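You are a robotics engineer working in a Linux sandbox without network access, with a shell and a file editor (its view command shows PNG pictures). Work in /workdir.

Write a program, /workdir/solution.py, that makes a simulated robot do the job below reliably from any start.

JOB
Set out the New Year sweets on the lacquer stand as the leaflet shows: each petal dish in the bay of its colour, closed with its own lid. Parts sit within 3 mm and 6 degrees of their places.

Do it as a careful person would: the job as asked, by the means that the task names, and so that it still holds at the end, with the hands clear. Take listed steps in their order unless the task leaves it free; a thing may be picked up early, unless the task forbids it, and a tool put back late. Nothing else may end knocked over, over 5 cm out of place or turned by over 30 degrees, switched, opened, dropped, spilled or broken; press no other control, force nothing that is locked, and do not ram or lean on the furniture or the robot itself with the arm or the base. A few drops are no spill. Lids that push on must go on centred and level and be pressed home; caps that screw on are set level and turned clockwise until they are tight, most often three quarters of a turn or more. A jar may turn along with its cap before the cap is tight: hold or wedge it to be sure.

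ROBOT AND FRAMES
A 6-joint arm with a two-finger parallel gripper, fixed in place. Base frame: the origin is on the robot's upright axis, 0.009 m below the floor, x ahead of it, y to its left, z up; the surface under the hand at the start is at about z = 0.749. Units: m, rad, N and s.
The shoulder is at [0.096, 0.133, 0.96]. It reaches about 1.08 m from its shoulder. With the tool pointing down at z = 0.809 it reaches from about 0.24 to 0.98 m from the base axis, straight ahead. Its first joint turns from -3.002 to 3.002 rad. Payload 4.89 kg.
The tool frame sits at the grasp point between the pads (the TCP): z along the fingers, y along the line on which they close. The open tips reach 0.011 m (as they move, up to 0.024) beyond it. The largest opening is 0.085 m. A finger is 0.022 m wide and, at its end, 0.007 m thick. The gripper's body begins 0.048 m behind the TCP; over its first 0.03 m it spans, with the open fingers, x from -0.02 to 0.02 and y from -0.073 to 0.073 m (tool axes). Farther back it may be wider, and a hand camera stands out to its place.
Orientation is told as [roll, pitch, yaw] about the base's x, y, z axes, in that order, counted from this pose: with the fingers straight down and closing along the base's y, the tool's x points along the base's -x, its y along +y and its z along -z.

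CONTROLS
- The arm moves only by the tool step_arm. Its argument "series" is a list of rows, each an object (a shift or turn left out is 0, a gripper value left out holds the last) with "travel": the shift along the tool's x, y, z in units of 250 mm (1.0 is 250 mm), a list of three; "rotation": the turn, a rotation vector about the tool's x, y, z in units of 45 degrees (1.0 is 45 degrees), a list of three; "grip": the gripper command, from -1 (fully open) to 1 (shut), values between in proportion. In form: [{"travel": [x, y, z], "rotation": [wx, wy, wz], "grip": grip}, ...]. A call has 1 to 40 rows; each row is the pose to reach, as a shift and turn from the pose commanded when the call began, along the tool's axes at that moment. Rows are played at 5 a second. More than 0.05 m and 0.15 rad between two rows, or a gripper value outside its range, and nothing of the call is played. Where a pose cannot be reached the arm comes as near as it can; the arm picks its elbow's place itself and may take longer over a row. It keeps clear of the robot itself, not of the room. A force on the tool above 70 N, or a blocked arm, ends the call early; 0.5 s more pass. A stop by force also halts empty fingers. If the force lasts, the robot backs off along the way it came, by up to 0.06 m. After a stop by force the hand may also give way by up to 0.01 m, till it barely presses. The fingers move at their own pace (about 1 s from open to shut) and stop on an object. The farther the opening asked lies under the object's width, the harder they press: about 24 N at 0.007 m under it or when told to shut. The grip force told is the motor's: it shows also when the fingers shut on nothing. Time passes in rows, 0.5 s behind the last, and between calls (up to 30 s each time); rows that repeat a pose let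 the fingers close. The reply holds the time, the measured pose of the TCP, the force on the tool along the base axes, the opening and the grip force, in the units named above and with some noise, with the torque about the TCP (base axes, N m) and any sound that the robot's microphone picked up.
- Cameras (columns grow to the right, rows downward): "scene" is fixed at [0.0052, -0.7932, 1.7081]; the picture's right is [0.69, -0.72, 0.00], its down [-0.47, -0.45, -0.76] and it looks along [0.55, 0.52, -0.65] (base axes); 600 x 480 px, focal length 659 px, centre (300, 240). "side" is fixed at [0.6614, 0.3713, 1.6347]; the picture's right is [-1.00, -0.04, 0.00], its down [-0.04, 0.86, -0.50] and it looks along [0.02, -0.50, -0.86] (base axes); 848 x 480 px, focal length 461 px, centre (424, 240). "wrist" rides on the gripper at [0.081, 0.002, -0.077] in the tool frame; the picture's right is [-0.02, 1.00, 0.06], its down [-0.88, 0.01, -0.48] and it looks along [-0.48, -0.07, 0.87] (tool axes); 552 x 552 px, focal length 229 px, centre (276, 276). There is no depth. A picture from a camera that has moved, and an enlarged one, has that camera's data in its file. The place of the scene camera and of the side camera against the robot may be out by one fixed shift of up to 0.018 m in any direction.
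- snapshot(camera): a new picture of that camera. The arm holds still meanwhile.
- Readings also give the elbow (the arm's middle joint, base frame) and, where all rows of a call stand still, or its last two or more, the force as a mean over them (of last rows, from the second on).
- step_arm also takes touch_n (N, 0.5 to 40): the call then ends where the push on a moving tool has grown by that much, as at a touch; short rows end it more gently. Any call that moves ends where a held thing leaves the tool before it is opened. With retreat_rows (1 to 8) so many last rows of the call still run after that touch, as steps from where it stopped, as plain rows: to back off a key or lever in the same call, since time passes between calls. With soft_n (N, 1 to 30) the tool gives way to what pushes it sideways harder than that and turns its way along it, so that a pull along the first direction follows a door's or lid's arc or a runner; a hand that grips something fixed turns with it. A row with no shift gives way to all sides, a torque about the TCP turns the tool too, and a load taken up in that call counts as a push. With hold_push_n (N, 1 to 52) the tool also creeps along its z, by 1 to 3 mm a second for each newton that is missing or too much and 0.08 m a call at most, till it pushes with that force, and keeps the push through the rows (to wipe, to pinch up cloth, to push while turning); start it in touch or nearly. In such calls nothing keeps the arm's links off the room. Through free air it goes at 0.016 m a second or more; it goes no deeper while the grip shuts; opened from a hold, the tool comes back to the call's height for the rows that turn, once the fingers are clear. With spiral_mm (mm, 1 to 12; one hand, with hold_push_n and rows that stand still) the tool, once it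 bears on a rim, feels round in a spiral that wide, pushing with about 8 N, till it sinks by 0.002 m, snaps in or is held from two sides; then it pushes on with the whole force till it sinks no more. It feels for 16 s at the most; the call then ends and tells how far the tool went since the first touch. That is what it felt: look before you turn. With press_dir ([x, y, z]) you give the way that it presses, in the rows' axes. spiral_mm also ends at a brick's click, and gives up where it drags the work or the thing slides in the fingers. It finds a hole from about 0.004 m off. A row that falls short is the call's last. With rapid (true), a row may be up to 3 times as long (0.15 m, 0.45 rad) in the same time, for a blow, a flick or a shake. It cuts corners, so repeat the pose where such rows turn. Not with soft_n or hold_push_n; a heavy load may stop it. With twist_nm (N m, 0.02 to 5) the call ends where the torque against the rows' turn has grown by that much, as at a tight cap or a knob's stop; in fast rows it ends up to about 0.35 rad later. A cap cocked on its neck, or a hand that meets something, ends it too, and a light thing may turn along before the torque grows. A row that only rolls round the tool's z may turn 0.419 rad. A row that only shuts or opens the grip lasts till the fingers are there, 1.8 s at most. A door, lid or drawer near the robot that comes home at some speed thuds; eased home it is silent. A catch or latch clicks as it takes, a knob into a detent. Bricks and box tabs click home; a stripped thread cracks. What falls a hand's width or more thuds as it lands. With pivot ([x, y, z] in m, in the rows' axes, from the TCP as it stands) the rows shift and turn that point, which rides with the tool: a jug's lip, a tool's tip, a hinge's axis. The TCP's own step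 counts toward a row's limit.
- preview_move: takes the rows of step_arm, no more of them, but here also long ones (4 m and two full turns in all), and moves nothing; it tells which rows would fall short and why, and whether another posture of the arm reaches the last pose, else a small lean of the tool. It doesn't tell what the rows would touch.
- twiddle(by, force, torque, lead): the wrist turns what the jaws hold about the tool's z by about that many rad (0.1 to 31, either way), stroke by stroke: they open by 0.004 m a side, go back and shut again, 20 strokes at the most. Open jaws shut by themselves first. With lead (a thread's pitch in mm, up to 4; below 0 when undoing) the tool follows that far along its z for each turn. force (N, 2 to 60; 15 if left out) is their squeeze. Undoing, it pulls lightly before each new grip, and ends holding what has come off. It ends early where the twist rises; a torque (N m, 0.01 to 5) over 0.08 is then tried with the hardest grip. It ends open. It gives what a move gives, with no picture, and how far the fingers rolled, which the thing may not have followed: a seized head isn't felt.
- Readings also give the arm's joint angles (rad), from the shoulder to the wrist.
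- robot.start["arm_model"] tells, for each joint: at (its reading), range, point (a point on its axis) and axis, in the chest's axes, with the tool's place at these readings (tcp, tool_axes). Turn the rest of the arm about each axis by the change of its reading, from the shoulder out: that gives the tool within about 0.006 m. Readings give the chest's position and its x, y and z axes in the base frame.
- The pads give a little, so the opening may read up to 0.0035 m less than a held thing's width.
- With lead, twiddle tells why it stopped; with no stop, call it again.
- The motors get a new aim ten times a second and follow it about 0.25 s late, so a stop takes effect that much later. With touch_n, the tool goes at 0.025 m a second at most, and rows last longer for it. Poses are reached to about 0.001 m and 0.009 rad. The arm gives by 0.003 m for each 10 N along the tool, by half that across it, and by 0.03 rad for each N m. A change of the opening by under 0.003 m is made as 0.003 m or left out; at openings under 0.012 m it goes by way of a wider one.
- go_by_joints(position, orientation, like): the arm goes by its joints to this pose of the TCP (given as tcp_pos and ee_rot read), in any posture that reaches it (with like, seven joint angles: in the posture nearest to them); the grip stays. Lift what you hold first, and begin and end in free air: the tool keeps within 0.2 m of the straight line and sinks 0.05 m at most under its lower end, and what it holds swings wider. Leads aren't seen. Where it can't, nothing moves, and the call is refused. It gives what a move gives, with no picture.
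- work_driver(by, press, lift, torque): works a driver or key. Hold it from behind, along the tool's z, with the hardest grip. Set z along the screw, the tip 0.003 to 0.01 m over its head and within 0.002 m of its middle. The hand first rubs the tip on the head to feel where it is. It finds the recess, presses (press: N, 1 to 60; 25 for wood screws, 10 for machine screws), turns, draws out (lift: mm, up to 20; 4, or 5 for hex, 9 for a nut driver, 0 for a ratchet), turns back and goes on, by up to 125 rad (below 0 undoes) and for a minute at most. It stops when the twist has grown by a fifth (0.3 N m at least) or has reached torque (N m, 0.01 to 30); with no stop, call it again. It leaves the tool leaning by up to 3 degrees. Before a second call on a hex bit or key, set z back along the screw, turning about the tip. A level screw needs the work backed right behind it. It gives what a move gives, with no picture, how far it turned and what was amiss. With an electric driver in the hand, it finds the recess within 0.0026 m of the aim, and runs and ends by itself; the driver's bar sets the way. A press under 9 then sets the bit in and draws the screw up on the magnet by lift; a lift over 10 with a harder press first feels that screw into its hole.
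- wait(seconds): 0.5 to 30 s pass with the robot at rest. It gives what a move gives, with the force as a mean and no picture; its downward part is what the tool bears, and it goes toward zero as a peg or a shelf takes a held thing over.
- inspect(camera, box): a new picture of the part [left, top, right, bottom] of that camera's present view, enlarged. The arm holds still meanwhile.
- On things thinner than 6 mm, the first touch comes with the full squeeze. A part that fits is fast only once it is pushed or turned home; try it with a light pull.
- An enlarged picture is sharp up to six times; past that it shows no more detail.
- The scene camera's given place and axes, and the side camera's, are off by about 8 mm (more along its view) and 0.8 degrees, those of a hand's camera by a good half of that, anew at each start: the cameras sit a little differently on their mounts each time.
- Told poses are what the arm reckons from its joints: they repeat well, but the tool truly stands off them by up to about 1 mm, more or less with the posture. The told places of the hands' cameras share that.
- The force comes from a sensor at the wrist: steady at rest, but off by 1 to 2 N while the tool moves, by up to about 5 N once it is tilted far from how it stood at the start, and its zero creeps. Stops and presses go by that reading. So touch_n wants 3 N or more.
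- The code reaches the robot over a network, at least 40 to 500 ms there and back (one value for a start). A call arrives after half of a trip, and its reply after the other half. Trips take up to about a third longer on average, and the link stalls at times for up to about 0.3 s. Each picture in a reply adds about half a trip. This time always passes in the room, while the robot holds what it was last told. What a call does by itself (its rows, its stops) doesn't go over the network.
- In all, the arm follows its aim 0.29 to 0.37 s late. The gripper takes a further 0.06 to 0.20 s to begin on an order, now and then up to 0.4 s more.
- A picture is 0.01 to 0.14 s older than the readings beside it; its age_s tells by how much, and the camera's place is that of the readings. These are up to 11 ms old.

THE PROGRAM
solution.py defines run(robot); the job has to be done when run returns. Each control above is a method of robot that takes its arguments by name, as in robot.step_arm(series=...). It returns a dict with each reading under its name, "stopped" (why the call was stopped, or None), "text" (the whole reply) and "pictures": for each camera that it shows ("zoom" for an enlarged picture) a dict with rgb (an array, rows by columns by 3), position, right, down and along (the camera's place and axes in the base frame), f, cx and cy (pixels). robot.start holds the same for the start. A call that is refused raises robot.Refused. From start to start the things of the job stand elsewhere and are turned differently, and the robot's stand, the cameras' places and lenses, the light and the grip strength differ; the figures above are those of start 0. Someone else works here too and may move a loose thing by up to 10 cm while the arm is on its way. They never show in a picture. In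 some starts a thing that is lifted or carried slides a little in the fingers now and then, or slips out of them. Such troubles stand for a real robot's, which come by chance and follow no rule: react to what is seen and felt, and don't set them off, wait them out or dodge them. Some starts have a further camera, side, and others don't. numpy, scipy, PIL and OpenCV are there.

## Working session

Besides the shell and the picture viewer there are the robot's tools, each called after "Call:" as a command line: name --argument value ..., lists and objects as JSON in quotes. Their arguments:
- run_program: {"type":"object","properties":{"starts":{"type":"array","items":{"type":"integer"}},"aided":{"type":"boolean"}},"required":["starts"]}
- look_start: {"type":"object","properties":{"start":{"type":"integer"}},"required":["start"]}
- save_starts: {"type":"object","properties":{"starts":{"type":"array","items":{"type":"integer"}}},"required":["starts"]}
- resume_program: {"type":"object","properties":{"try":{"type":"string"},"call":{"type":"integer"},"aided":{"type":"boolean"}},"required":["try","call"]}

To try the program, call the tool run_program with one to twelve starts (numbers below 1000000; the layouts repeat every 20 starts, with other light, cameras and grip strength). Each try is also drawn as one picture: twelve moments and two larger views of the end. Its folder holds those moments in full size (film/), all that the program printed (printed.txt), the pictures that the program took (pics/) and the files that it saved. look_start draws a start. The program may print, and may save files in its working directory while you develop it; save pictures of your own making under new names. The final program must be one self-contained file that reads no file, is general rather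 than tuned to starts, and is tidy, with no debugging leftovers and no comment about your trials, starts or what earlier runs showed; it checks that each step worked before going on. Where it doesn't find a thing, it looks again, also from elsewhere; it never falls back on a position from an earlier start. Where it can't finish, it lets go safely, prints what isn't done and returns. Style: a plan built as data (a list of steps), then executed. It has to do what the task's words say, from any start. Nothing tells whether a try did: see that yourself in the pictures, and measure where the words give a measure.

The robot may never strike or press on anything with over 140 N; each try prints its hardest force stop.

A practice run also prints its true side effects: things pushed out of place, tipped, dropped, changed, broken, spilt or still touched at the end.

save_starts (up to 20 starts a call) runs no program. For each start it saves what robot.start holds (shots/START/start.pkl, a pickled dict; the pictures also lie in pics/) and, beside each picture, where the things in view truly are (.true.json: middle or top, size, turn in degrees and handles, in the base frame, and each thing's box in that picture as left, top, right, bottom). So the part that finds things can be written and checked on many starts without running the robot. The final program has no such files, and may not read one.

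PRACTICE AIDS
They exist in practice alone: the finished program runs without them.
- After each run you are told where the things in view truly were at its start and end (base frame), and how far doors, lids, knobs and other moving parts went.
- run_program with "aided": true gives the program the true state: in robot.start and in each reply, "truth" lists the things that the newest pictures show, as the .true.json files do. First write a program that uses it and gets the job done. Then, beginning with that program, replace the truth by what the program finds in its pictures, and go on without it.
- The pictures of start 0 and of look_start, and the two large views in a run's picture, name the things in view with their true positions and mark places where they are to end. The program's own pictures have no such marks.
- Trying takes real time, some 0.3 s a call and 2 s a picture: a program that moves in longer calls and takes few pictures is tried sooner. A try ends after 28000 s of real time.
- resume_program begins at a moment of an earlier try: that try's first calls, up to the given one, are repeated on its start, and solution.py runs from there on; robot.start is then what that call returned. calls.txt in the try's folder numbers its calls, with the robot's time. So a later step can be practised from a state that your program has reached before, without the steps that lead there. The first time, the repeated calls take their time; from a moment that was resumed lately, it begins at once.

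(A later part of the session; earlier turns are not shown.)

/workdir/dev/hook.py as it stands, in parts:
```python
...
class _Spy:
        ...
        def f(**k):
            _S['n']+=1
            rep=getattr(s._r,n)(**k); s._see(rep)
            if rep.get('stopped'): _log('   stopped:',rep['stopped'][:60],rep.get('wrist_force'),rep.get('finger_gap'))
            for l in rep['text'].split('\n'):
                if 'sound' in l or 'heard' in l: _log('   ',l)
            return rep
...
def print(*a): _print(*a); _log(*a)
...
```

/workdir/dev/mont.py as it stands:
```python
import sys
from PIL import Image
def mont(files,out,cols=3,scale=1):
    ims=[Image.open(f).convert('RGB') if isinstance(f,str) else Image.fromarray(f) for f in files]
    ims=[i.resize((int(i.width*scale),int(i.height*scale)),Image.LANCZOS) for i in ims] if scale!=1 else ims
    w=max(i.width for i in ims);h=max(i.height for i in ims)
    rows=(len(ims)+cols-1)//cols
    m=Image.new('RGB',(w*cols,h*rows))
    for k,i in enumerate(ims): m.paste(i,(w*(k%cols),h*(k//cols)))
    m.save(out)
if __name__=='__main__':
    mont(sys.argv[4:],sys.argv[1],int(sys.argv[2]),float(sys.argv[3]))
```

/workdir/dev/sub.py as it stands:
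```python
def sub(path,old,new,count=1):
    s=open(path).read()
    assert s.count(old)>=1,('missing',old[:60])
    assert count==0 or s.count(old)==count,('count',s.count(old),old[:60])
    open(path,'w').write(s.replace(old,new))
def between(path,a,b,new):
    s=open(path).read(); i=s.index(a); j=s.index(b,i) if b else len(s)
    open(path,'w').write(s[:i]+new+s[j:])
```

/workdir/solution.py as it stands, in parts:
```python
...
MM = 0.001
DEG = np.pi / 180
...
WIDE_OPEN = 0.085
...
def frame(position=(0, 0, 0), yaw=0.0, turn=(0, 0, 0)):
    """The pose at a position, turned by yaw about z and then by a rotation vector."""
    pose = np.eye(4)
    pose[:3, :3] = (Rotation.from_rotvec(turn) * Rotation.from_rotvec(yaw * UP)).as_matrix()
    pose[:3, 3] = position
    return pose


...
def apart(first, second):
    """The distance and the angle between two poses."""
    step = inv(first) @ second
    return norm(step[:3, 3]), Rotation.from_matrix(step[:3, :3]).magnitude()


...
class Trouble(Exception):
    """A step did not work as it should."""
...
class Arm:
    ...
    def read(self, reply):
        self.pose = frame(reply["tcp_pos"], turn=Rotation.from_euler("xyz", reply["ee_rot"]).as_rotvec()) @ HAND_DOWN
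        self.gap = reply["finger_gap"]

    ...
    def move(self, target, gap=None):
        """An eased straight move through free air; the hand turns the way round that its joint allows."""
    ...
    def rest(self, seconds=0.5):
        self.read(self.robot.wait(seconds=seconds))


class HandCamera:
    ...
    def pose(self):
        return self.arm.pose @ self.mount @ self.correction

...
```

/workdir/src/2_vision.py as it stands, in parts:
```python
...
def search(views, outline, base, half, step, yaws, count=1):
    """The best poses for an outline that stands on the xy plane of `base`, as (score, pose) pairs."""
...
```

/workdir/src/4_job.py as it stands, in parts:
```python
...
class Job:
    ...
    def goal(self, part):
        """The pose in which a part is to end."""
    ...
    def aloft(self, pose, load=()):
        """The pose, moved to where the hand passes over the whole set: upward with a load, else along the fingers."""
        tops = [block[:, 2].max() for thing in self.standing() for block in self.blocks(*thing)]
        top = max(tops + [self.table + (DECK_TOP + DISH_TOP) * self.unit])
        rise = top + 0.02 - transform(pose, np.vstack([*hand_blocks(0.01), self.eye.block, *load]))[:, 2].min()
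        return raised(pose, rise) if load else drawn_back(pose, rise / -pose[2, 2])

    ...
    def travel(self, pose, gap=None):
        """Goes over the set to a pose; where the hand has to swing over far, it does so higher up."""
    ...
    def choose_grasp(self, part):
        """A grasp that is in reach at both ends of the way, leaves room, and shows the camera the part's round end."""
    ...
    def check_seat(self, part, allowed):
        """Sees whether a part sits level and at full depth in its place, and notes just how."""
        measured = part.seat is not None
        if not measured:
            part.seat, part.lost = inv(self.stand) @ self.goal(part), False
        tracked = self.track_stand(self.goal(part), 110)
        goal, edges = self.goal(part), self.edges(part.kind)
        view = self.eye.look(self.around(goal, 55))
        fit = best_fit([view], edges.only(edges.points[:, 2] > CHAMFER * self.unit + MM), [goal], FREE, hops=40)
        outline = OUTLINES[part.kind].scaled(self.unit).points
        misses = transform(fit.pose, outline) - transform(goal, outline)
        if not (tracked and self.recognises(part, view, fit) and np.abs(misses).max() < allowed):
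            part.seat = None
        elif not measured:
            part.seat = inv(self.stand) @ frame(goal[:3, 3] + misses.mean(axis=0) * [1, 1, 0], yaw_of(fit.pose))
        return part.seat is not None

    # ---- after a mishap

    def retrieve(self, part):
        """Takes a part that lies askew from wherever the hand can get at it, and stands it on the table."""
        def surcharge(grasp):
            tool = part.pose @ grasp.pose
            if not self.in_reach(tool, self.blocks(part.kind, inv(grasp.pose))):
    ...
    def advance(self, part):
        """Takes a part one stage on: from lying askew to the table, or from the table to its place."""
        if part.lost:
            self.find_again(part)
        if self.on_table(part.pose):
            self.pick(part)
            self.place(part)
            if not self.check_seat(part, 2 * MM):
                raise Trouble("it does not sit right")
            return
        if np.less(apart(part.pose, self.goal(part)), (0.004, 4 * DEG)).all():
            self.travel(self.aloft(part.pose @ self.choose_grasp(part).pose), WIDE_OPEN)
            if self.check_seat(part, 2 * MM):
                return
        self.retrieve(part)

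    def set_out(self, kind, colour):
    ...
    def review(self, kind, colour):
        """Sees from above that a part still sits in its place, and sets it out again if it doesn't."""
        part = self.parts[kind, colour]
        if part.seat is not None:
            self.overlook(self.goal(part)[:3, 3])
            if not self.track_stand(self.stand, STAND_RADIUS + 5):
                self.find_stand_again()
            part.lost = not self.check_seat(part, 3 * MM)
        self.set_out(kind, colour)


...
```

View /workdir/runs/008_start8/film.png

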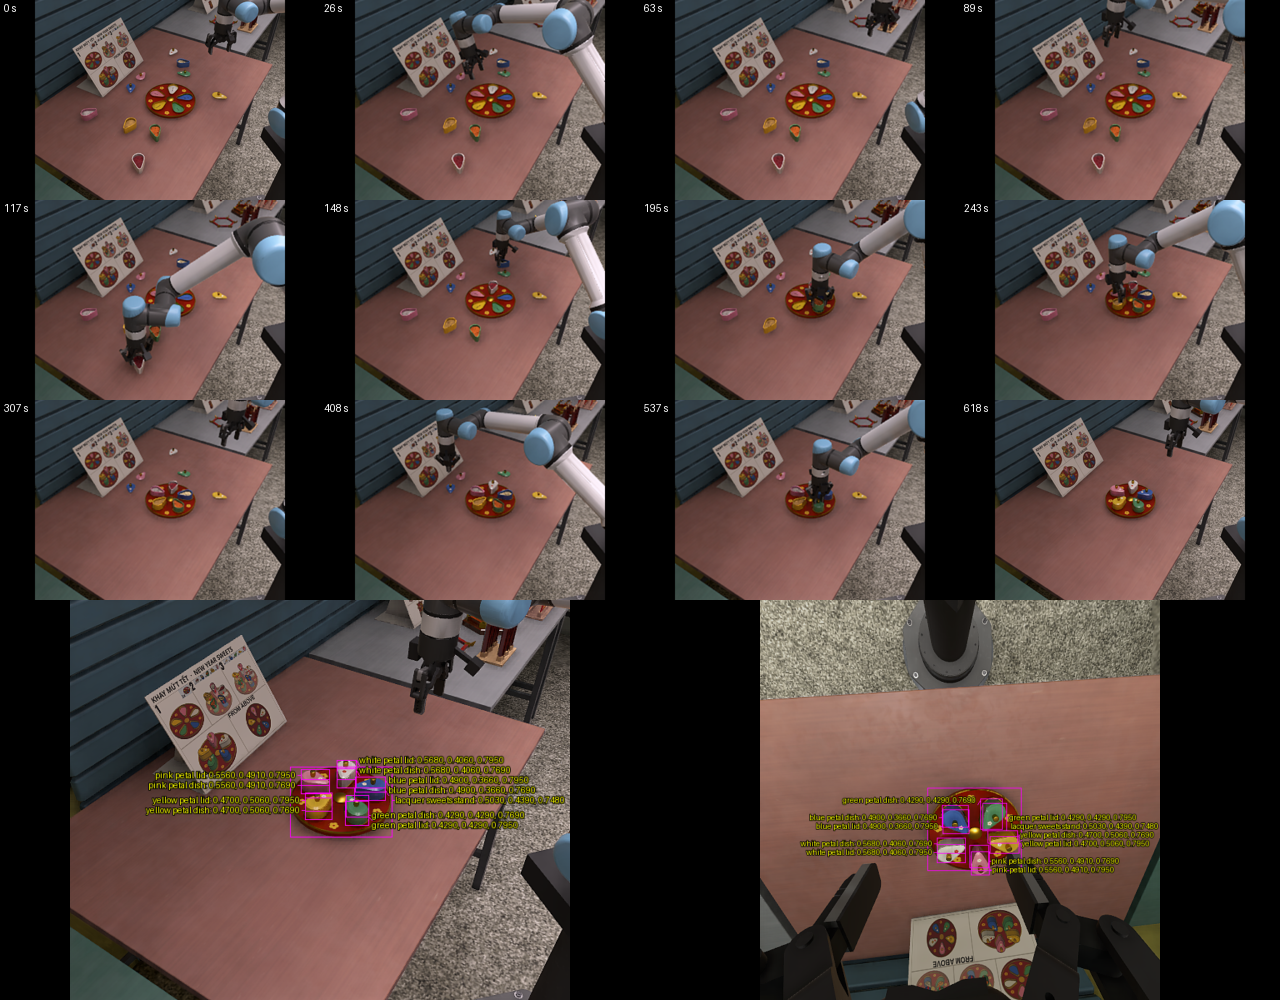

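```bash
cd /workdir && PYTHONPATH=dev python3 - <<'E'
from sub import *
J='src/4_job.py'
sub(J,'''        return part.seat is not None

    # ---- after a mishap
''','''        return part.seat is not None

    def check_closely(self, part):
        self.travel(self.aloft(self.goal(part) @ self.choose_grasp(part).pose), WIDE_OPEN)
        return self.check_seat(part, 2 * MM)

    # ---- after a mishap
''')
sub(J,'''                raise Trouble("it does not sit right")
            return
        if np.less(apart(part.pose, self.goal(part)), (0.004, 4 * DEG)).all():
            self.travel(self.aloft(part.pose @ self.choose_grasp(part).pose), WIDE_OPEN)
            if self.check_seat(part, 2 * MM):
                return
        self.retrieve(part)
''','''                raise Trouble("it does not sit right")
        elif not (np.less(apart(part.pose, self.goal(part)), (0.004, 4 * DEG)).all() and self.check_closely(part)):
            self.retrieve(part)
''')
sub(J,'''part.lost = not self.check_seat(part, 3 * MM)''','''part.lost = not (self.check_seat(part, 3 * MM) or self.check_closely(part))''')
E
cat > dev/drop_hook.py <<'E'

# ---- practice: forced drops
import os as _os
_rng=None; _dropped=set()
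def _drop(job):
    g=job.arm.gap
    try: job.arm.robot.step_arm(series=[{'grip':float(1-2*min(g+0.012,.085)/.085)}]*3)
    finally: pass
    job.arm.rest(1.0); job.arm.read(job.arm.robot.step_arm(series=[{'grip':1.0}]*3))
    raise Trouble('FORCED DROP')
_lu=Job.line_up
def _line_up(s,p,h):
    global _rng
    if _rng is None: _rng=np.random.default_rng(int(s.stand[0,3]*1e6))
    if str(p) not in _dropped:
        _dropped.add(str(p))
        if _rng.random()<DROP_SHARE[p.kind]:
            r=DROP_RADIUS*np.sqrt(_rng.random()); a=_rng.random()*6.283
            s.arm.move(frame((r*np.cos(a),r*np.sin(a),0))@s.arm.pose@frame(yaw=_rng.normal()*r*6))
            _drop(s)
    return _lu(s,p,h)
Job.line_up=_line_up
DROP_SHARE={'dish':.5,'lid':.5}; DROP_RADIUS=.06
E
cat > dev/build.sh <<'E'
cd /workdir; cat src/*.py > solution.py; [ "$1" = dev ] && cat dev/hook.py >> solution.py; [ -n "$2" ] && cat dev/$2_hook.py >> solution.py; python3 -c "import solution"
E
sh dev/build.sh dev drop
```

```text
(no output)
```

Call:
run_program --starts '[100,101,102,103,104,107]' --aided true

```text
start 100: the program ran to its end; ended at 1532 s after 995 calls; force stops 0; side effects: none; picture: runs/009_start100/film.png
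truly, at the start (base frame, m): lacquer sweets stand middle [0.655, -0.121, 0.762], turned -99.0 degrees; pink petal dish middle [0.415, -0.196, 0.768], turned -49.0 degrees; pink petal lid middle [0.79, -0.375, 0.765], turned -178.0 degrees; yellow petal dish middle [0.643, -0.353, 0.768], turned 42.0 degrees; yellow petal lid middle [0.579, 0.211, 0.765], turned 62.0 degrees; green petal dish middle [0.832, -0.275, 0.768], turned -57.0 degrees; green petal lid middle [0.877, -0.105, 0.765], turned -92.0 degrees; blue petal dish middle [0.809, 0.178, 0.768], turned 143.0 degrees; blue petal lid middle [0.9, 0.088, 0.765], turned -139.0 degrees; white petal dish middle [0.673, 0.098, 0.768], turned 4.0 degrees; white petal lid middle [0.69, -0.481, 0.765], turned 153.0 degrees
truly, at the end (base frame, m): lacquer sweets stand middle [0.655, -0.121, 0.762], turned -99.0 degrees; pink petal dish middle [0.735, -0.133, 0.784], turned -9.0 degrees; pink petal lid middle [0.735, -0.133, 0.813], turned -9.0 degrees; yellow petal dish middle [0.692, -0.049, 0.784], turned 63.0 degrees; yellow petal lid middle [0.789, -0.032, 0.765], turned 95.0 degrees; green petal dish middle [0.598, -0.063, 0.784], turned 135.0 degrees; green petal lid middle [0.597, -0.063, 0.813], turned 135.0 degrees; blue petal dish middle [0.584, -0.157, 0.784], turned -153.0 degrees; blue petal lid middle [0.584, -0.157, 0.813], turned -153.0 degrees; white petal dish middle [0.668, -0.2, 0.784], turned -81.0 degrees; white petal lid middle [0.668, -0.2, 0.813], turned -82.0 degrees
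Setting out the white dish: FORCED DROP.
retrieve the white dish tilt 17.0
Setting out the blue dish: FORCED DROP.
retrieve the blue dish tilt 30.0
Setting out the green dish: FORCED DROP.
retrieve the green dish tilt 17.0
Setting out the yellow dish: FORCED DROP.
retrieve the yellow dish tilt 11.0
Setting out the yellow dish: it slipped out of the fingers.
Setting out the pink dish: FORCED DROP.
Setting out the white lid: FORCED DROP.
retrieve the white lid tilt 31.0
Setting out the white lid: it slipped out of the fingers.
retrieve the white lid tilt 30.0
Setting out the blue lid: FORCED DROP.
Setting out the green lid: FORCED DROP.
retrieve the green lid tilt 8.0
Setting out the yellow lid: FORCED DROP.
retrieve the yellow lid tilt 25.0
Setting out the yellow lid: it slipped out of the fingers.
Setting out the yellow lid: it is not where it was.
Setting out the yellow lid: it is not where it was.
Setting out the yellow lid: it is not where it was.
Setting out the yellow lid: it is not where it was.
Setting out the yellow lid: it is not where it was.
Setting out the yellow lid: it is not where it was.
Setting out the yellow lid: it is not where it was.
Setting out the yellow lid: it is not where it was.
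Setting out the yellow lid: it is not where it was.
Setting out the yellow lid: it is not where it was.
Setting out the yellow lid: it is not where it was.
Setting out the yellow lid: it is not where it was.
Setting out the yellow lid: it is not where it was.
Setting out the yellow lid: it is not where it was.
Not set out: the yellow lid.
BAD yellow lid (110.0, 32.0, 0)
END worst [110.  32.   0.]

start 101: the program ran to its end; ended at 1748 s after 850 calls; force stops 0; side effects: none; picture: runs/009_start101/film.png
truly, at the start (base frame, m): lacquer sweets stand middle [0.589, 0.361, 0.753], turned -38.0 degrees; pink petal dish middle [0.4, 0.477, 0.758], turned 22.0 degrees; pink petal lid middle [0.838, 0.231, 0.756], turned 112.0 degrees; yellow petal dish middle [0.687, 0.105, 0.758], turned -173.0 degrees; yellow petal lid middle [0.235, 0.532, 0.756], turned -127.0 degrees; green petal dish middle [0.628, 0.002, 0.758], turned 76.0 degrees; green petal lid middle [0.677, 0.538, 0.756], turned 142.0 degrees; blue petal dish middle [0.358, 0.58, 0.758], turned -78.0 degrees; blue petal lid middle [0.788, 0.06, 0.756], turned -129.0 degrees; white petal dish middle [0.565, 0.666, 0.758], turned 82.0 degrees; white petal lid middle [0.836, 0.352, 0.756], turned 113.0 degrees
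truly, at the end (base frame, m): lacquer sweets stand middle [0.589, 0.361, 0.753], turned -38.0 degrees; pink petal dish middle [0.641, 0.425, 0.776], turned 51.0 degrees; pink petal lid middle [0.641, 0.426, 0.804], turned 51.0 degrees; yellow petal dish middle [0.544, 0.43, 0.776], turned 124.0 degrees; yellow petal lid middle [0.219, 0.569, 0.753], turned -161.0 degrees; green petal dish middle [0.51, 0.339, 0.776], turned -165.0 degrees; green petal lid middle [0.51, 0.339, 0.804], turned -165.0 degrees; blue petal dish middle [0.586, 0.279, 0.776], turned -93.0 degrees; blue petal lid middle [0.586, 0.279, 0.804], turned -93.0 degrees; white petal dish middle [0.666, 0.332, 0.776], turned -20.0 degrees; white petal lid middle [0.666, 0.332, 0.804], turned -20.0 degrees
Setting out the white dish: FORCED DROP.
retrieve the white dish tilt 39.0
Setting out the white lid: it slipped out of the fingers.
Setting out the blue lid: FORCED DROP.
retrieve the blue lid tilt 5.0
Setting out the green lid: FORCED DROP.
retrieve the green lid tilt 31.0
Setting out the yellow lid: it slipped out of the fingers.
Setting out the yellow lid: it slipped out of the fingers.
retrieve the yellow lid tilt 128.0
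Setting out the yellow lid: the fingers met something on the way down.
retrieve the yellow lid tilt 128.0
Setting out the yellow lid: the fingers met something on the way down.
retrieve the yellow lid tilt 129.0
Setting out the yellow lid: the fingers met something on the way down.
retrieve the yellow lid tilt 128.0
Setting out the yellow lid: the fingers met something on the way down.
retrieve the yellow lid tilt 128.0
Setting out the yellow lid: the fingers met something on the way down.
retrieve the yellow lid tilt 128.0
Setting out the yellow lid: the fingers met something on the way down.
Setting out the pink lid: FORCED DROP.
retrieve the pink lid tilt 129.0
retrieve the yellow lid tilt 128.0
Setting out the yellow lid: the fingers met something on the way down.
retrieve the yellow lid tilt 128.0
Setting out the yellow lid: the fingers met something on the way down.
retrieve the yellow lid tilt 128.0
Setting out the yellow lid: the fingers met something on the way down.
retrieve the yellow lid tilt 128.0
Setting out the yellow lid: the fingers met something on the way down.
retrieve the yellow lid tilt 128.0
Setting out the yellow lid: the fingers met something on the way down.
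retrieve the yellow lid tilt 129.0
Setting out the yellow lid: the fingers met something on the way down.
retrieve the yellow lid tilt 128.0
Setting out the yellow lid: the fingers met something on the way down.
retrieve the yellow lid tilt 129.0
Setting out the yellow lid: the fingers met something on the way down.
Not set out: the yellow lid.
BAD yellow lid (356.5, 75.0, 129)
END worst [356.5  75.  129. ]

start 102: the program ran to its end; ended at 988 s after 587 calls; force stops 0; side effects: none; picture: runs/009_start102/film.png
truly, at the start (base frame, m): lacquer sweets stand middle [0.632, -0.084, 0.75], turned 92.0 degrees; pink petal dish middle [0.633, 0.146, 0.755], turned -26.0 degrees; pink petal lid middle [0.539, -0.315, 0.752], turned -2.0 degrees; yellow petal dish middle [0.673, -0.362, 0.755], turned 81.0 degrees; yellow petal lid middle [0.571, 0.252, 0.752], turned -89.0 degrees; green petal dish middle [0.883, 0.245, 0.755], turned 151.0 degrees; green petal lid middle [0.933, 0.111, 0.752], turned 124.0 degrees; blue petal dish middle [0.822, -0.463, 0.755], turned -34.0 degrees; blue petal lid middle [0.893, -0.068, 0.752], turned 3.0 degrees; white petal dish middle [0.806, 0.095, 0.755], turned 174.0 degrees; white petal lid middle [0.844, -0.361, 0.752], turned -23.0 degrees
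truly, at the end (base frame, m): lacquer sweets stand middle [0.632, -0.084, 0.75], turned 92.0 degrees; pink petal dish middle [0.552, -0.086, 0.772], turned -178.0 degrees; pink petal lid middle [0.551, -0.086, 0.8], turned -178.0 degrees; yellow petal dish middle [0.611, -0.162, 0.772], turned -106.0 degrees; yellow petal lid middle [0.611, -0.161, 0.8], turned -107.0 degrees; green petal dish middle [0.699, -0.129, 0.772], turned -34.0 degrees; green petal lid middle [0.699, -0.129, 0.8], turned -34.0 degrees; blue petal dish middle [0.695, -0.034, 0.772], turned 38.0 degrees; blue petal lid middle [0.696, -0.035, 0.8], turned 38.0 degrees; white petal dish middle [0.605, -0.008, 0.772], turned 110.0 degrees; white petal lid middle [0.605, -0.008, 0.8], turned 110.0 degrees
Setting out the green dish: FORCED DROP.
retrieve the green dish tilt 12.0
Setting out the yellow dish: FORCED DROP.
retrieve the yellow dish tilt 17.0
Setting out the pink dish: FORCED DROP.
retrieve the pink dish tilt 17.0
Setting out the white lid: FORCED DROP.
retrieve the white lid tilt 64.0
Setting out the yellow lid: FORCED DROP.
Setting out the pink lid: FORCED DROP.
retrieve the pink lid tilt 27.0
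All five dishes are set out and closed.
END worst [1.6 1.  0. ]

start 103: the program ran to its end; ended at 1043 s after 571 calls; force stops 0; side effects: none; picture: runs/009_start103/film.png
truly, at the start (base frame, m): lacquer sweets stand middle [0.609, 0.272, 0.748], turned -55.0 degrees; pink petal dish middle [0.484, 0.471, 0.753], turned 34.0 degrees; pink petal lid middle [0.693, 0.001, 0.75], turned 109.0 degrees; yellow petal dish middle [0.934, 0.173, 0.753], turned 163.0 degrees; yellow petal lid middle [0.852, -0.019, 0.75], turned -149.0 degrees; green petal dish middle [0.78, 0.109, 0.753], turned -113.0 degrees; green petal lid middle [0.367, 0.668, 0.75], turned 161.0 degrees; blue petal dish middle [0.746, -0.088, 0.753], turned -68.0 degrees; blue petal lid middle [0.538, 0.694, 0.75], turned 119.0 degrees; white petal dish middle [0.539, 0.576, 0.753], turned 6.0 degrees; white petal lid middle [0.713, 0.466, 0.75], turned -23.0 degrees
truly, at the end (base frame, m): lacquer sweets stand middle [0.609, 0.272, 0.748], turned -55.0 degrees; pink petal dish middle [0.669, 0.315, 0.768], turned 35.0 degrees; pink petal lid middle [0.668, 0.314, 0.793], turned 35.0 degrees; yellow petal dish middle [0.588, 0.343, 0.768], turned 107.0 degrees; yellow petal lid middle [0.588, 0.342, 0.793], turned 106.0 degrees; green petal dish middle [0.537, 0.274, 0.768], turned 179.0 degrees; green petal lid middle [0.537, 0.274, 0.793], turned 179.0 degrees; blue petal dish middle [0.585, 0.204, 0.768], turned -109.0 degrees; blue petal lid middle [0.585, 0.204, 0.793], turned -110.0 degrees; white petal dish middle [0.667, 0.228, 0.768], turned -38.0 degrees; white petal lid middle [0.667, 0.228, 0.793], turned -38.0 degrees
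Setting out the white dish: FORCED DROP.
retrieve the white dish tilt 4.0
Setting out the green dish: FORCED DROP.
retrieve the green dish tilt 33.0
Setting out the blue lid: it slipped out of the fingers.
Setting out the blue lid: FORCED DROP.
retrieve the blue lid tilt 128.0
Setting out the yellow lid: FORCED DROP.
Setting out the pink lid: FORCED DROP.
retrieve the pink lid tilt 141.0
Setting out the pink lid: the fingers met something on the way down.
All five dishes are set out and closed.
END worst [1.7 1.  0. ]

start 104: the program ran to its end; ended at 787 s after 491 calls; force stops 0; side effects: none; picture: runs/009_start104/film.png
truly, at the start (base frame, m): lacquer sweets stand middle [0.504, 0.423, 0.755], turned -33.0 degrees; pink petal dish middle [0.591, 0.659, 0.76], turned -52.0 degrees; pink petal lid middle [0.52, 0.75, 0.758], turned -45.0 degrees; yellow petal dish middle [0.721, 0.51, 0.76], turned -64.0 degrees; yellow petal lid middle [0.269, 0.526, 0.758], turned -164.0 degrees; green petal dish middle [0.739, 0.285, 0.76], turned -57.0 degrees; green petal lid middle [0.704, 0.046, 0.758], turned -53.0 degrees; blue petal dish middle [0.336, 0.743, 0.76], turned -94.0 degrees; blue petal lid middle [0.854, 0.267, 0.758], turned 177.0 degrees; white petal dish middle [0.559, 0.129, 0.76], turned -14.0 degrees; white petal lid middle [0.469, 0.611, 0.758], turned -145.0 degrees
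truly, at the end (base frame, m): lacquer sweets stand middle [0.504, 0.423, 0.755], turned -33.0 degrees; pink petal dish middle [0.548, 0.491, 0.777], turned 57.0 degrees; pink petal lid middle [0.548, 0.49, 0.805], turned 57.0 degrees; yellow petal dish middle [0.454, 0.484, 0.777], turned 129.0 degrees; yellow petal lid middle [0.454, 0.484, 0.805], turned 129.0 degrees; green petal dish middle [0.43, 0.393, 0.777], turned -159.0 degrees; green petal lid middle [0.43, 0.393, 0.805], turned -159.0 degrees; blue petal dish middle [0.509, 0.343, 0.777], turned -87.0 degrees; blue petal lid middle [0.508, 0.343, 0.805], turned -87.0 degrees; white petal dish middle [0.582, 0.403, 0.777], turned -15.0 degrees; white petal lid middle [0.582, 0.404, 0.805], turned -15.0 degrees
Setting out the white dish: FORCED DROP.
retrieve the white dish tilt 15.0
Setting out the yellow dish: FORCED DROP.
Setting out the pink dish: FORCED DROP.
retrieve the pink dish tilt 14.0
Setting out the yellow lid: FORCED DROP.
retrieve the yellow lid tilt 129.0
All five dishes are set out and closed.
END worst [1.9 0.  0. ]

start 107: the program ran to its end; ended at 1104 s after 571 calls; force stops 0; side effects: none; picture: runs/009_start107/film.png
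truly, at the start (base frame, m): lacquer sweets stand middle [0.487, 0.325, 0.76], turned -78.0 degrees; pink petal dish middle [0.392, 0.514, 0.766], turned 31.0 degrees; pink petal lid middle [0.271, 0.503, 0.763], turned -88.0 degrees; yellow petal dish middle [0.522, 0.654, 0.766], turned 79.0 degrees; yellow petal lid middle [0.762, 0.05, 0.763], turned 155.0 degrees; green petal dish middle [0.498, 0.036, 0.766], turned 165.0 degrees; green petal lid middle [0.656, -0.055, 0.763], turned 172.0 degrees; blue petal dish middle [0.448, 0.608, 0.766], turned -155.0 degrees; blue petal lid middle [0.72, 0.216, 0.763], turned 115.0 degrees; white petal dish middle [0.438, 0.748, 0.766], turned 46.0 degrees; white petal lid middle [0.692, 0.371, 0.763], turned 114.0 degrees
truly, at the end (base frame, m): lacquer sweets stand middle [0.487, 0.325, 0.76], turned -78.0 degrees; pink petal dish middle [0.562, 0.341, 0.782], turned 12.0 degrees; pink petal lid middle [0.562, 0.341, 0.809], turned 12.0 degrees; yellow petal dish middle [0.496, 0.402, 0.782], turned 84.0 degrees; yellow petal lid middle [0.496, 0.402, 0.809], turned 84.0 degrees; green petal dish middle [0.416, 0.357, 0.782], turned 156.0 degrees; green petal lid middle [0.416, 0.357, 0.809], turned 156.0 degrees; blue petal dish middle [0.435, 0.268, 0.782], turned -132.0 degrees; blue petal lid middle [0.435, 0.268, 0.809], turned -132.0 degrees; white petal dish middle [0.525, 0.258, 0.782], turned -60.0 degrees; white petal lid middle [0.525, 0.259, 0.809], turned -60.0 degrees
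Setting out the white dish: FORCED DROP.
Setting out the yellow dish: it is not where it was.
Setting out the yellow dish: FORCED DROP.
retrieve the yellow dish tilt 15.0
Setting out the pink dish: FORCED DROP.
retrieve the pink dish tilt 44.0
Setting out the white lid: FORCED DROP.
retrieve the white lid tilt 0.0
Setting out the green lid: FORCED DROP.
retrieve the green lid tilt 12.0
All five dishes are set out and closed.
END worst [1.4 0.  0. ]
```

```bash
cd /workdir && grep -n "not where it was" runs/009_start100/log.txt | head -3; n=$(grep -n "not where it was" runs/009_start100/log.txt | head -1 | cut -d: -f1); sed -n "$((n-22)),$((n+1))p" runs/009_start100/log.txt | cut -c1-170; echo; n=$(grep -n "yellow lid: it slipped" runs/009_start101/log.txt | head -1 | cut -d: -f1); sed -n "$((n-6)),$((n+75))p" runs/009_start101/log.txt | grep -v fit_on_table| cut -c1-170
```

```text
479:[734 1200s] Setting out the yellow lid: it is not where it was.
487:[750 1221s] Setting out the yellow lid: it is not where it was.
496:[768 1244s] Setting out the yellow lid: it is not where it was.
[688 1113s]    fit fit_askew 0.95 [578.5, 210.3, 748.6] yaw 62.0 tilt 0.1
[688 1113s]   hold [7.5, -0.1, 41.5] [-0.5, 0.1, 0.1] gap 0.0157 ([0.579, 0.211, 0.765], 62.0, 0)
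[692 1122s]     heard: thud
[694 1125s] Setting out the yellow lid: FORCED DROP.
[701 1136s]    fit fit_on_table 0.36 [781.2, -41.0, 735.8] yaw 100.0 tilt 0.0
[702 1136s]    fit fit_on_table 0.47 [778.4, -35.6, 722.5] yaw 96.0 tilt 0.0
[704 1138s]    fit fit_on_table 0.34 [976.7, -167.8, 744.0] yaw -81.8 tilt 0.0
[712 1149s]   tumbled score 0.54
[712 1149s]    fit find_tumbled 0.76 [773.6, -37.4, 760.9] yaw 92.9 tilt 24.6
[712 1149s]   tumbled False ([0.779, -0.034, 0.776], 93.0, 25)
[712 1149s] retrieve the yellow lid tilt 25.0
[715 1176s]   take twist -60.0 lean 10.0 tool lean 15.0 w 15.6 crowd 0.0
[717 1179s]    stopped: stopped in row 6: the held thing left the tool; the commande [0.7, -0.6, 0.8] 0.0
[717 1179s] Setting out the yellow lid: it slipped out of the fingers.
[725 1190s]    fit fit_on_table 0.32 [981.8, -21.8, 752.9] yaw 56.0 tilt 0.0
[726 1190s]    fit fit_on_table 0.89 [787.9, -31.5, 748.6] yaw 94.7 tilt 0.0
[727 1190s]    fit fit_on_table 0.52 [787.9, -31.4, 720.5] yaw 94.7 tilt 0.0
[729 1193s]    fit fit_on_table 0.42 [955.1, -160.0, 764.9] yaw -81.5 tilt 0.0
[729 1193s]   sighting lid [788.0, -31.0, 749.0] [8.5, 11.5, 7.3, 1.4, 10.9]
[731 1196s]    fit sight 0.87 [788.1, -31.7, 748.5] yaw 94.7 tilt 0.0
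[734 1200s]    fit sight 0.68 [788.1, -31.9, 748.5] yaw 94.6 tilt 0.0
[734 1200s]    fit fit_on_table 0.68 [788.1, -31.9, 748.5] yaw 94.6 tilt 0.0
[734 1200s] Setting out the yellow lid: it is not where it was.
[742 1211s]    fit fit_on_table 0.51 [782.4, -28.9, 737.2] yaw 95.0 tilt 0.0

[426 739s]    fit sight 1.0 [234.6, 532.2, 739.8] yaw -127.1 tilt 0.0
[429 743s]    fit sight 0.99 [234.6, 532.2, 740.0] yaw -127.0 tilt 0.0
[429 743s]   take twist -30.0 lean 0.0 tool lean 0.0 w 16.0 crowd 0.0
[431 745s]    fit fit_askew 0.99 [234.5, 532.4, 739.9] yaw -126.9 tilt 0.1
[431 745s]   hold [6.5, -3.2, 42.1] [30.1, -0.1, 0.1] gap 0.0161 ([0.234, 0.532, 0.756], -127.0, 0)
[432 747s]    stopped: stopped in row 5: the held thing left the tool; the commande [0.2, -0.6, -0.1] 0.0
[432 747s] Setting out the yellow lid: it slipped out of the fingers.
[440 759s]   sighting lid [237.0, 536.0, 739.0] [7.6, 10.6, 7.5, 0.6, 9.9]
[442 765s]    fit sight 0.98 [237.1, 535.5, 739.7] yaw -128.4 tilt 0.0
[445 769s]    fit sight 0.97 [236.9, 535.7, 740.0] yaw -128.3 tilt 0.0
[445 769s]   take twist -30.0 lean 0.0 tool lean 0.0 w 16.0 crowd 0.0
[447 772s]    fit fit_askew 0.99 [236.9, 535.7, 740.0] yaw -128.2 tilt 0.1
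[447 772s]   hold [6.1, -3.4, 42.0] [30.6, -0.2, -0.3] gap 0.0161 ([0.237, 0.535, 0.756], -128.0, 0)
[448 774s]    stopped: stopped in row 6: the held thing left the tool; the commande [-0.4, -0.3, -0.7] 0.0
[448 774s] Setting out the yellow lid: it slipped out of the fingers.
[464 799s]   tumbled score 0.55
[464 799s]    fit find_tumbled 0.57 [225.6, 558.8, 764.1] yaw -162.2 tilt 128.3
[464 799s]   tumbled False ([0.219, 0.569, 0.753], -161.0, 129)
[464 799s] retrieve the yellow lid tilt 128.0
[468 830s]    stopped: stopped in row 7: the force on the tool changed by as much a [1.2, -0.6, 1.1] 0.0695
[468 830s] Setting out the yellow lid: the fingers met something on the way down.
[486 858s]   tumbled score 0.55
[486 858s]    fit find_tumbled 0.58 [225.5, 559.1, 763.6] yaw -161.5 tilt 128.1
[486 858s]   tumbled False ([0.219, 0.569, 0.753], -161.0, 129)
[486 858s] retrieve the yellow lid tilt 128.0
[490 889s]    stopped: stopped in row 7: the force on the tool changed by as much a [1.1, -0.5, 0.6] 0.07
[490 889s] Setting out the yellow lid: the fingers met something on the way down.
[508 918s]   tumbled score 0.54
[508 918s]    fit find_tumbled 0.57 [225.6, 558.9, 763.8] yaw -161.8 tilt 128.6
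[508 918s]   tumbled False ([0.219, 0.569, 0.753], -161.0, 129)
[508 918s] retrieve the yellow lid tilt 129.0
[512 949s]    stopped: stopped in row 7: the force on the tool changed by as much a [1.2, -0.2, 0.9] 0.0695
[512 949s] Setting out the yellow lid: the fingers met something on the way down.
[530 978s]   tumbled score 0.54
[530 978s]    fit find_tumbled 0.58 [225.5, 559.1, 763.2] yaw -161.5 tilt 128.4
[530 978s]   tumbled False ([0.219, 0.569, 0.753], -161.0, 129)
[530 978s] retrieve the yellow lid tilt 128.0
[534 1009s]    stopped: stopped in row 7: the force on the tool changed by as much a [1.5, -0.4, 1.2] 0.0695
[534 1009s] Setting out the yellow lid: the fingers met something on the way down.
[552 1037s]   tumbled score 0.54
[552 1037s]    fit find_tumbled 0.56 [225.5, 558.9, 763.4] yaw -161.6 tilt 127.7
[552 1037s]   tumbled False ([0.219, 0.569, 0.753], -161.0, 129)
[552 1037s] retrieve the yellow lid tilt 128.0
[556 1067s]    stopped: stopped in row 7: the force on the tool changed by as much a [1.4, -0.6, -0.1] 0.07
[556 1067s] Setting out the yellow lid: the fingers met something on the way down.
[574 1096s]   tumbled score 0.55
[574 1096s]    fit find_tumbled 0.62 [225.6, 558.9, 763.8] yaw -161.7 tilt 128.1
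[574 1096s]   tumbled False ([0.219, 0.569, 0.753], -161.0, 129)
[574 1096s] retrieve the yellow lid tilt 128.0
[578 1126s]    stopped: stopped in row 7: the force on the tool changed by as much a [1.1, -0.6, 0.9] 0.07
[578 1126s] Setting out the yellow lid: the fingers met something on the way down.
[581 1132s] == lid pink
[585 1141s]    fit sight 0.97 [837.9, 231.1, 739.9] yaw 112.0 tilt 0.0
[588 1146s]    fit sight 0.98 [838.0, 231.0, 740.2] yaw 111.9 tilt 0.0
[588 1146s]   take twist 0.0 lean 0.0 tool lean 0.0 w 16.0 crowd 0.0
[590 1148s]    fit fit_askew 0.98 [838.6, 231.2, 740.3] yaw 111.7 tilt 0.2
[590 1148s]   hold [7.5, 0.2, 41.6] [-0.5, 0.4, 0.0] gap 0.0161 ([0.838, 0.231, 0.756], 112.0, 0)
[596 1161s] Setting out the pink lid: FORCED DROP.
[615 1186s]   tumbled score 0.48
[615 1186s]    fit find_tumbled 0.61 [791.2, 437.8, 763.5] yaw -159.1 tilt 129.0
[615 1186s]   tumbled False ([0.783, 0.448, 0.753], -159.0, 129)
[615 1186s] retrieve the pink lid tilt 129.0
[619 1215s]   take twist 160.0 lean 90.0 tool lean 39.0 w 14.5 crowd 0.0
[626 1234s]    stopped: stopped in row 24: the force on the tool changed by as much  [0.9, -0.9, 0.3] 0.0143
[628 1238s]   put down [372.9, 333.0, 868.2] lean 52.0
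```

```bash
cd /workdir && ls runs/009_start101/pics | sed -n 1,5p; ls runs/009_start101/pics | wc -l; grep -nE "^ *(44[4-9]|45[0-9]|46[0-9])\b" runs/009_start101/calls.txt | cut -c1-200 | head -30; ls runs/009_start101
```

```text
000_scene.json
000_scene.png
000_side.json
000_side.png
000_wrist.json
712
444:444 769.3 s step_arm
445:445 769.5 s inspect
446:446 771.7 s step_arm
447:447 771.8 s inspect
448:448 773.6 s step_arm
449:449 775.8 s wait
450:450 777.7 s step_arm
451:451 782.7 s step_arm
452:452 782.9 s snapshot
453:453 785.3 s step_arm
454:454 785.4 s snapshot
455:455 785.9 s inspect
456:456 786.3 s inspect
457:457 789.6 s step_arm
458:458 789.8 s inspect
459:459 792.8 s step_arm
460:460 793.0 s inspect
461:461 796.0 s step_arm
462:462 796.2 s inspect
463:463 799.0 s step_arm
464:464 799.2 s inspect
465:465 823.6 s step_arm
466:466 825.5 s step_arm
467:467 827.5 s step_arm
468:468 829.8 s step_arm
469:469 831.9 s wait
calls.txt
film
film.png
log.txt
pics
printed.txt
solution.py
```

```bash
cd /workdir && cat > dev/pic.py <<'E'
import sys,glob,re
sys.path.insert(0,'/workdir/dev')
from mont import mont
def pics(run):
    fs=sorted(f for f in glob.glob(f'/workdir/runs/{run}/pics/*.png') if not f.split('/')[-1].startswith('000'))
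    ns=[int(l.split()[0]) for l in open(f'/workdir/runs/{run}/calls.txt') if re.search('inspect|snapshot',l)]
    return dict(zip(ns,fs))
if __name__=='__main__':
    fs=[]
    for a in sys.argv[3:]:
        if '_' in a: P=pics(a)
        else: fs.append(P[int(a)])
    mont(fs,'/workdir/m.png',int(sys.argv[1]),float(sys.argv[2])); print(fs)
E
ls runs/009_start101/pics | tail -3; grep -cE "inspect|snapshot" runs/009_start101/calls.txt; ls runs/009_start100/pics | tail -3;  python3 dev/pic.py 3 0.7 009_start101 447 458 460 462 009_start100 731 734
```

```text
912_scene.png
913_wrist.json
913_wrist.png
353
992_zoom.png
995_zoom.json
995_zoom.png
['/workdir/runs/009_start101/pics/496_zoom.png', '/workdir/runs/009_start101/pics/508_zoom.png', '/workdir/runs/009_start101/pics/510_zoom.png', '/workdir/runs/009_start101/pics/512_zoom.png', '/workdir/runs/009_start100/pics/720_zoom.png', '/workdir/runs/009_start100/pics/723_zoom.png']
```

View /workdir/m.png

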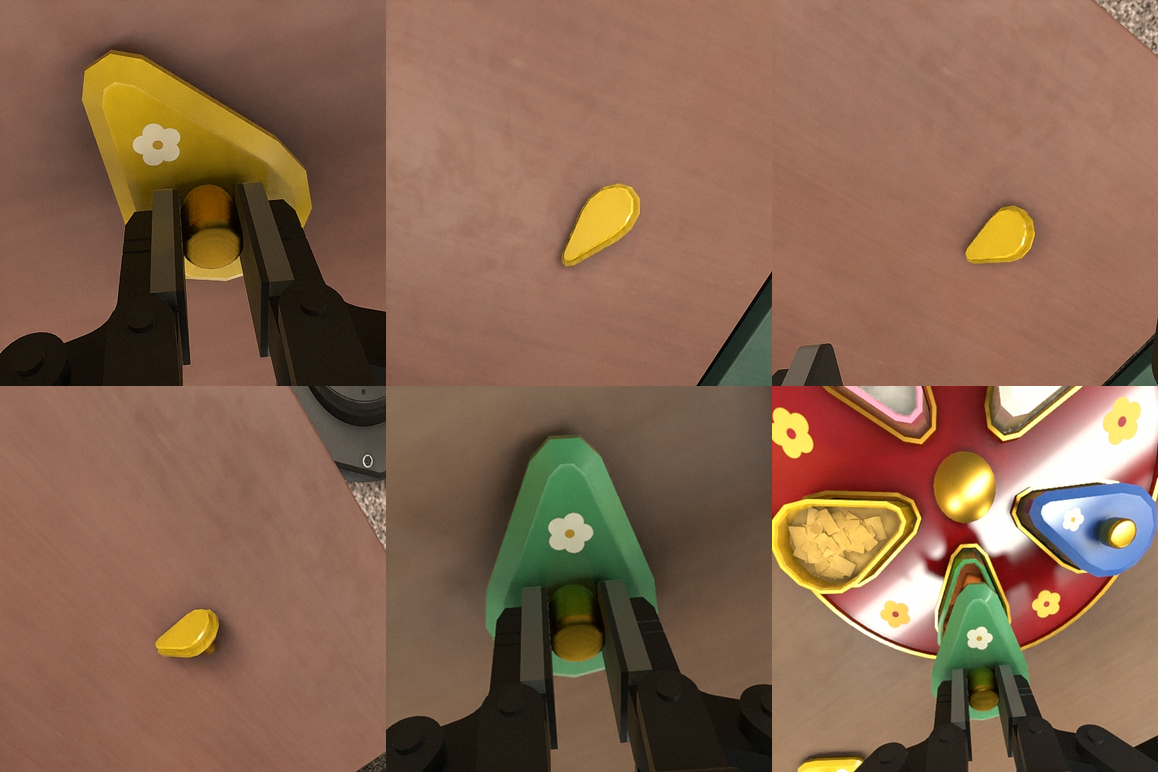

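```bash
cd /workdir && sed -i "s/fs=sorted(f for f in glob.glob(f'\/workdir\/runs\/{run}\/pics\/\*.png') if not f.split('\/')\[-1\].startswith('000'))/fs=sorted((f for f in glob.glob(f'\/workdir\/runs\/{run}\/pics\/*.png') if not f.split('\/')[-1].startswith('000')),key=lambda f:int(f.split('\/')[-1].split('_')[0]))/" dev/pic.py && python3 dev/pic.py 3 0.75 009_start100 726 731 734 && python3 - <<'E'
import sys; sys.path.insert(0,'dev')
from mont import mont
import glob
mont([glob.glob(f'shots/{s}/pics/*scene.png')[0] for s in range(20)],'m2.png',5,0.55)
E
```

```text
['/workdir/runs/009_start100/pics/782_zoom.png', '/workdir/runs/009_start100/pics/787_zoom.png', '/workdir/runs/009_start100/pics/790_zoom.png']
```

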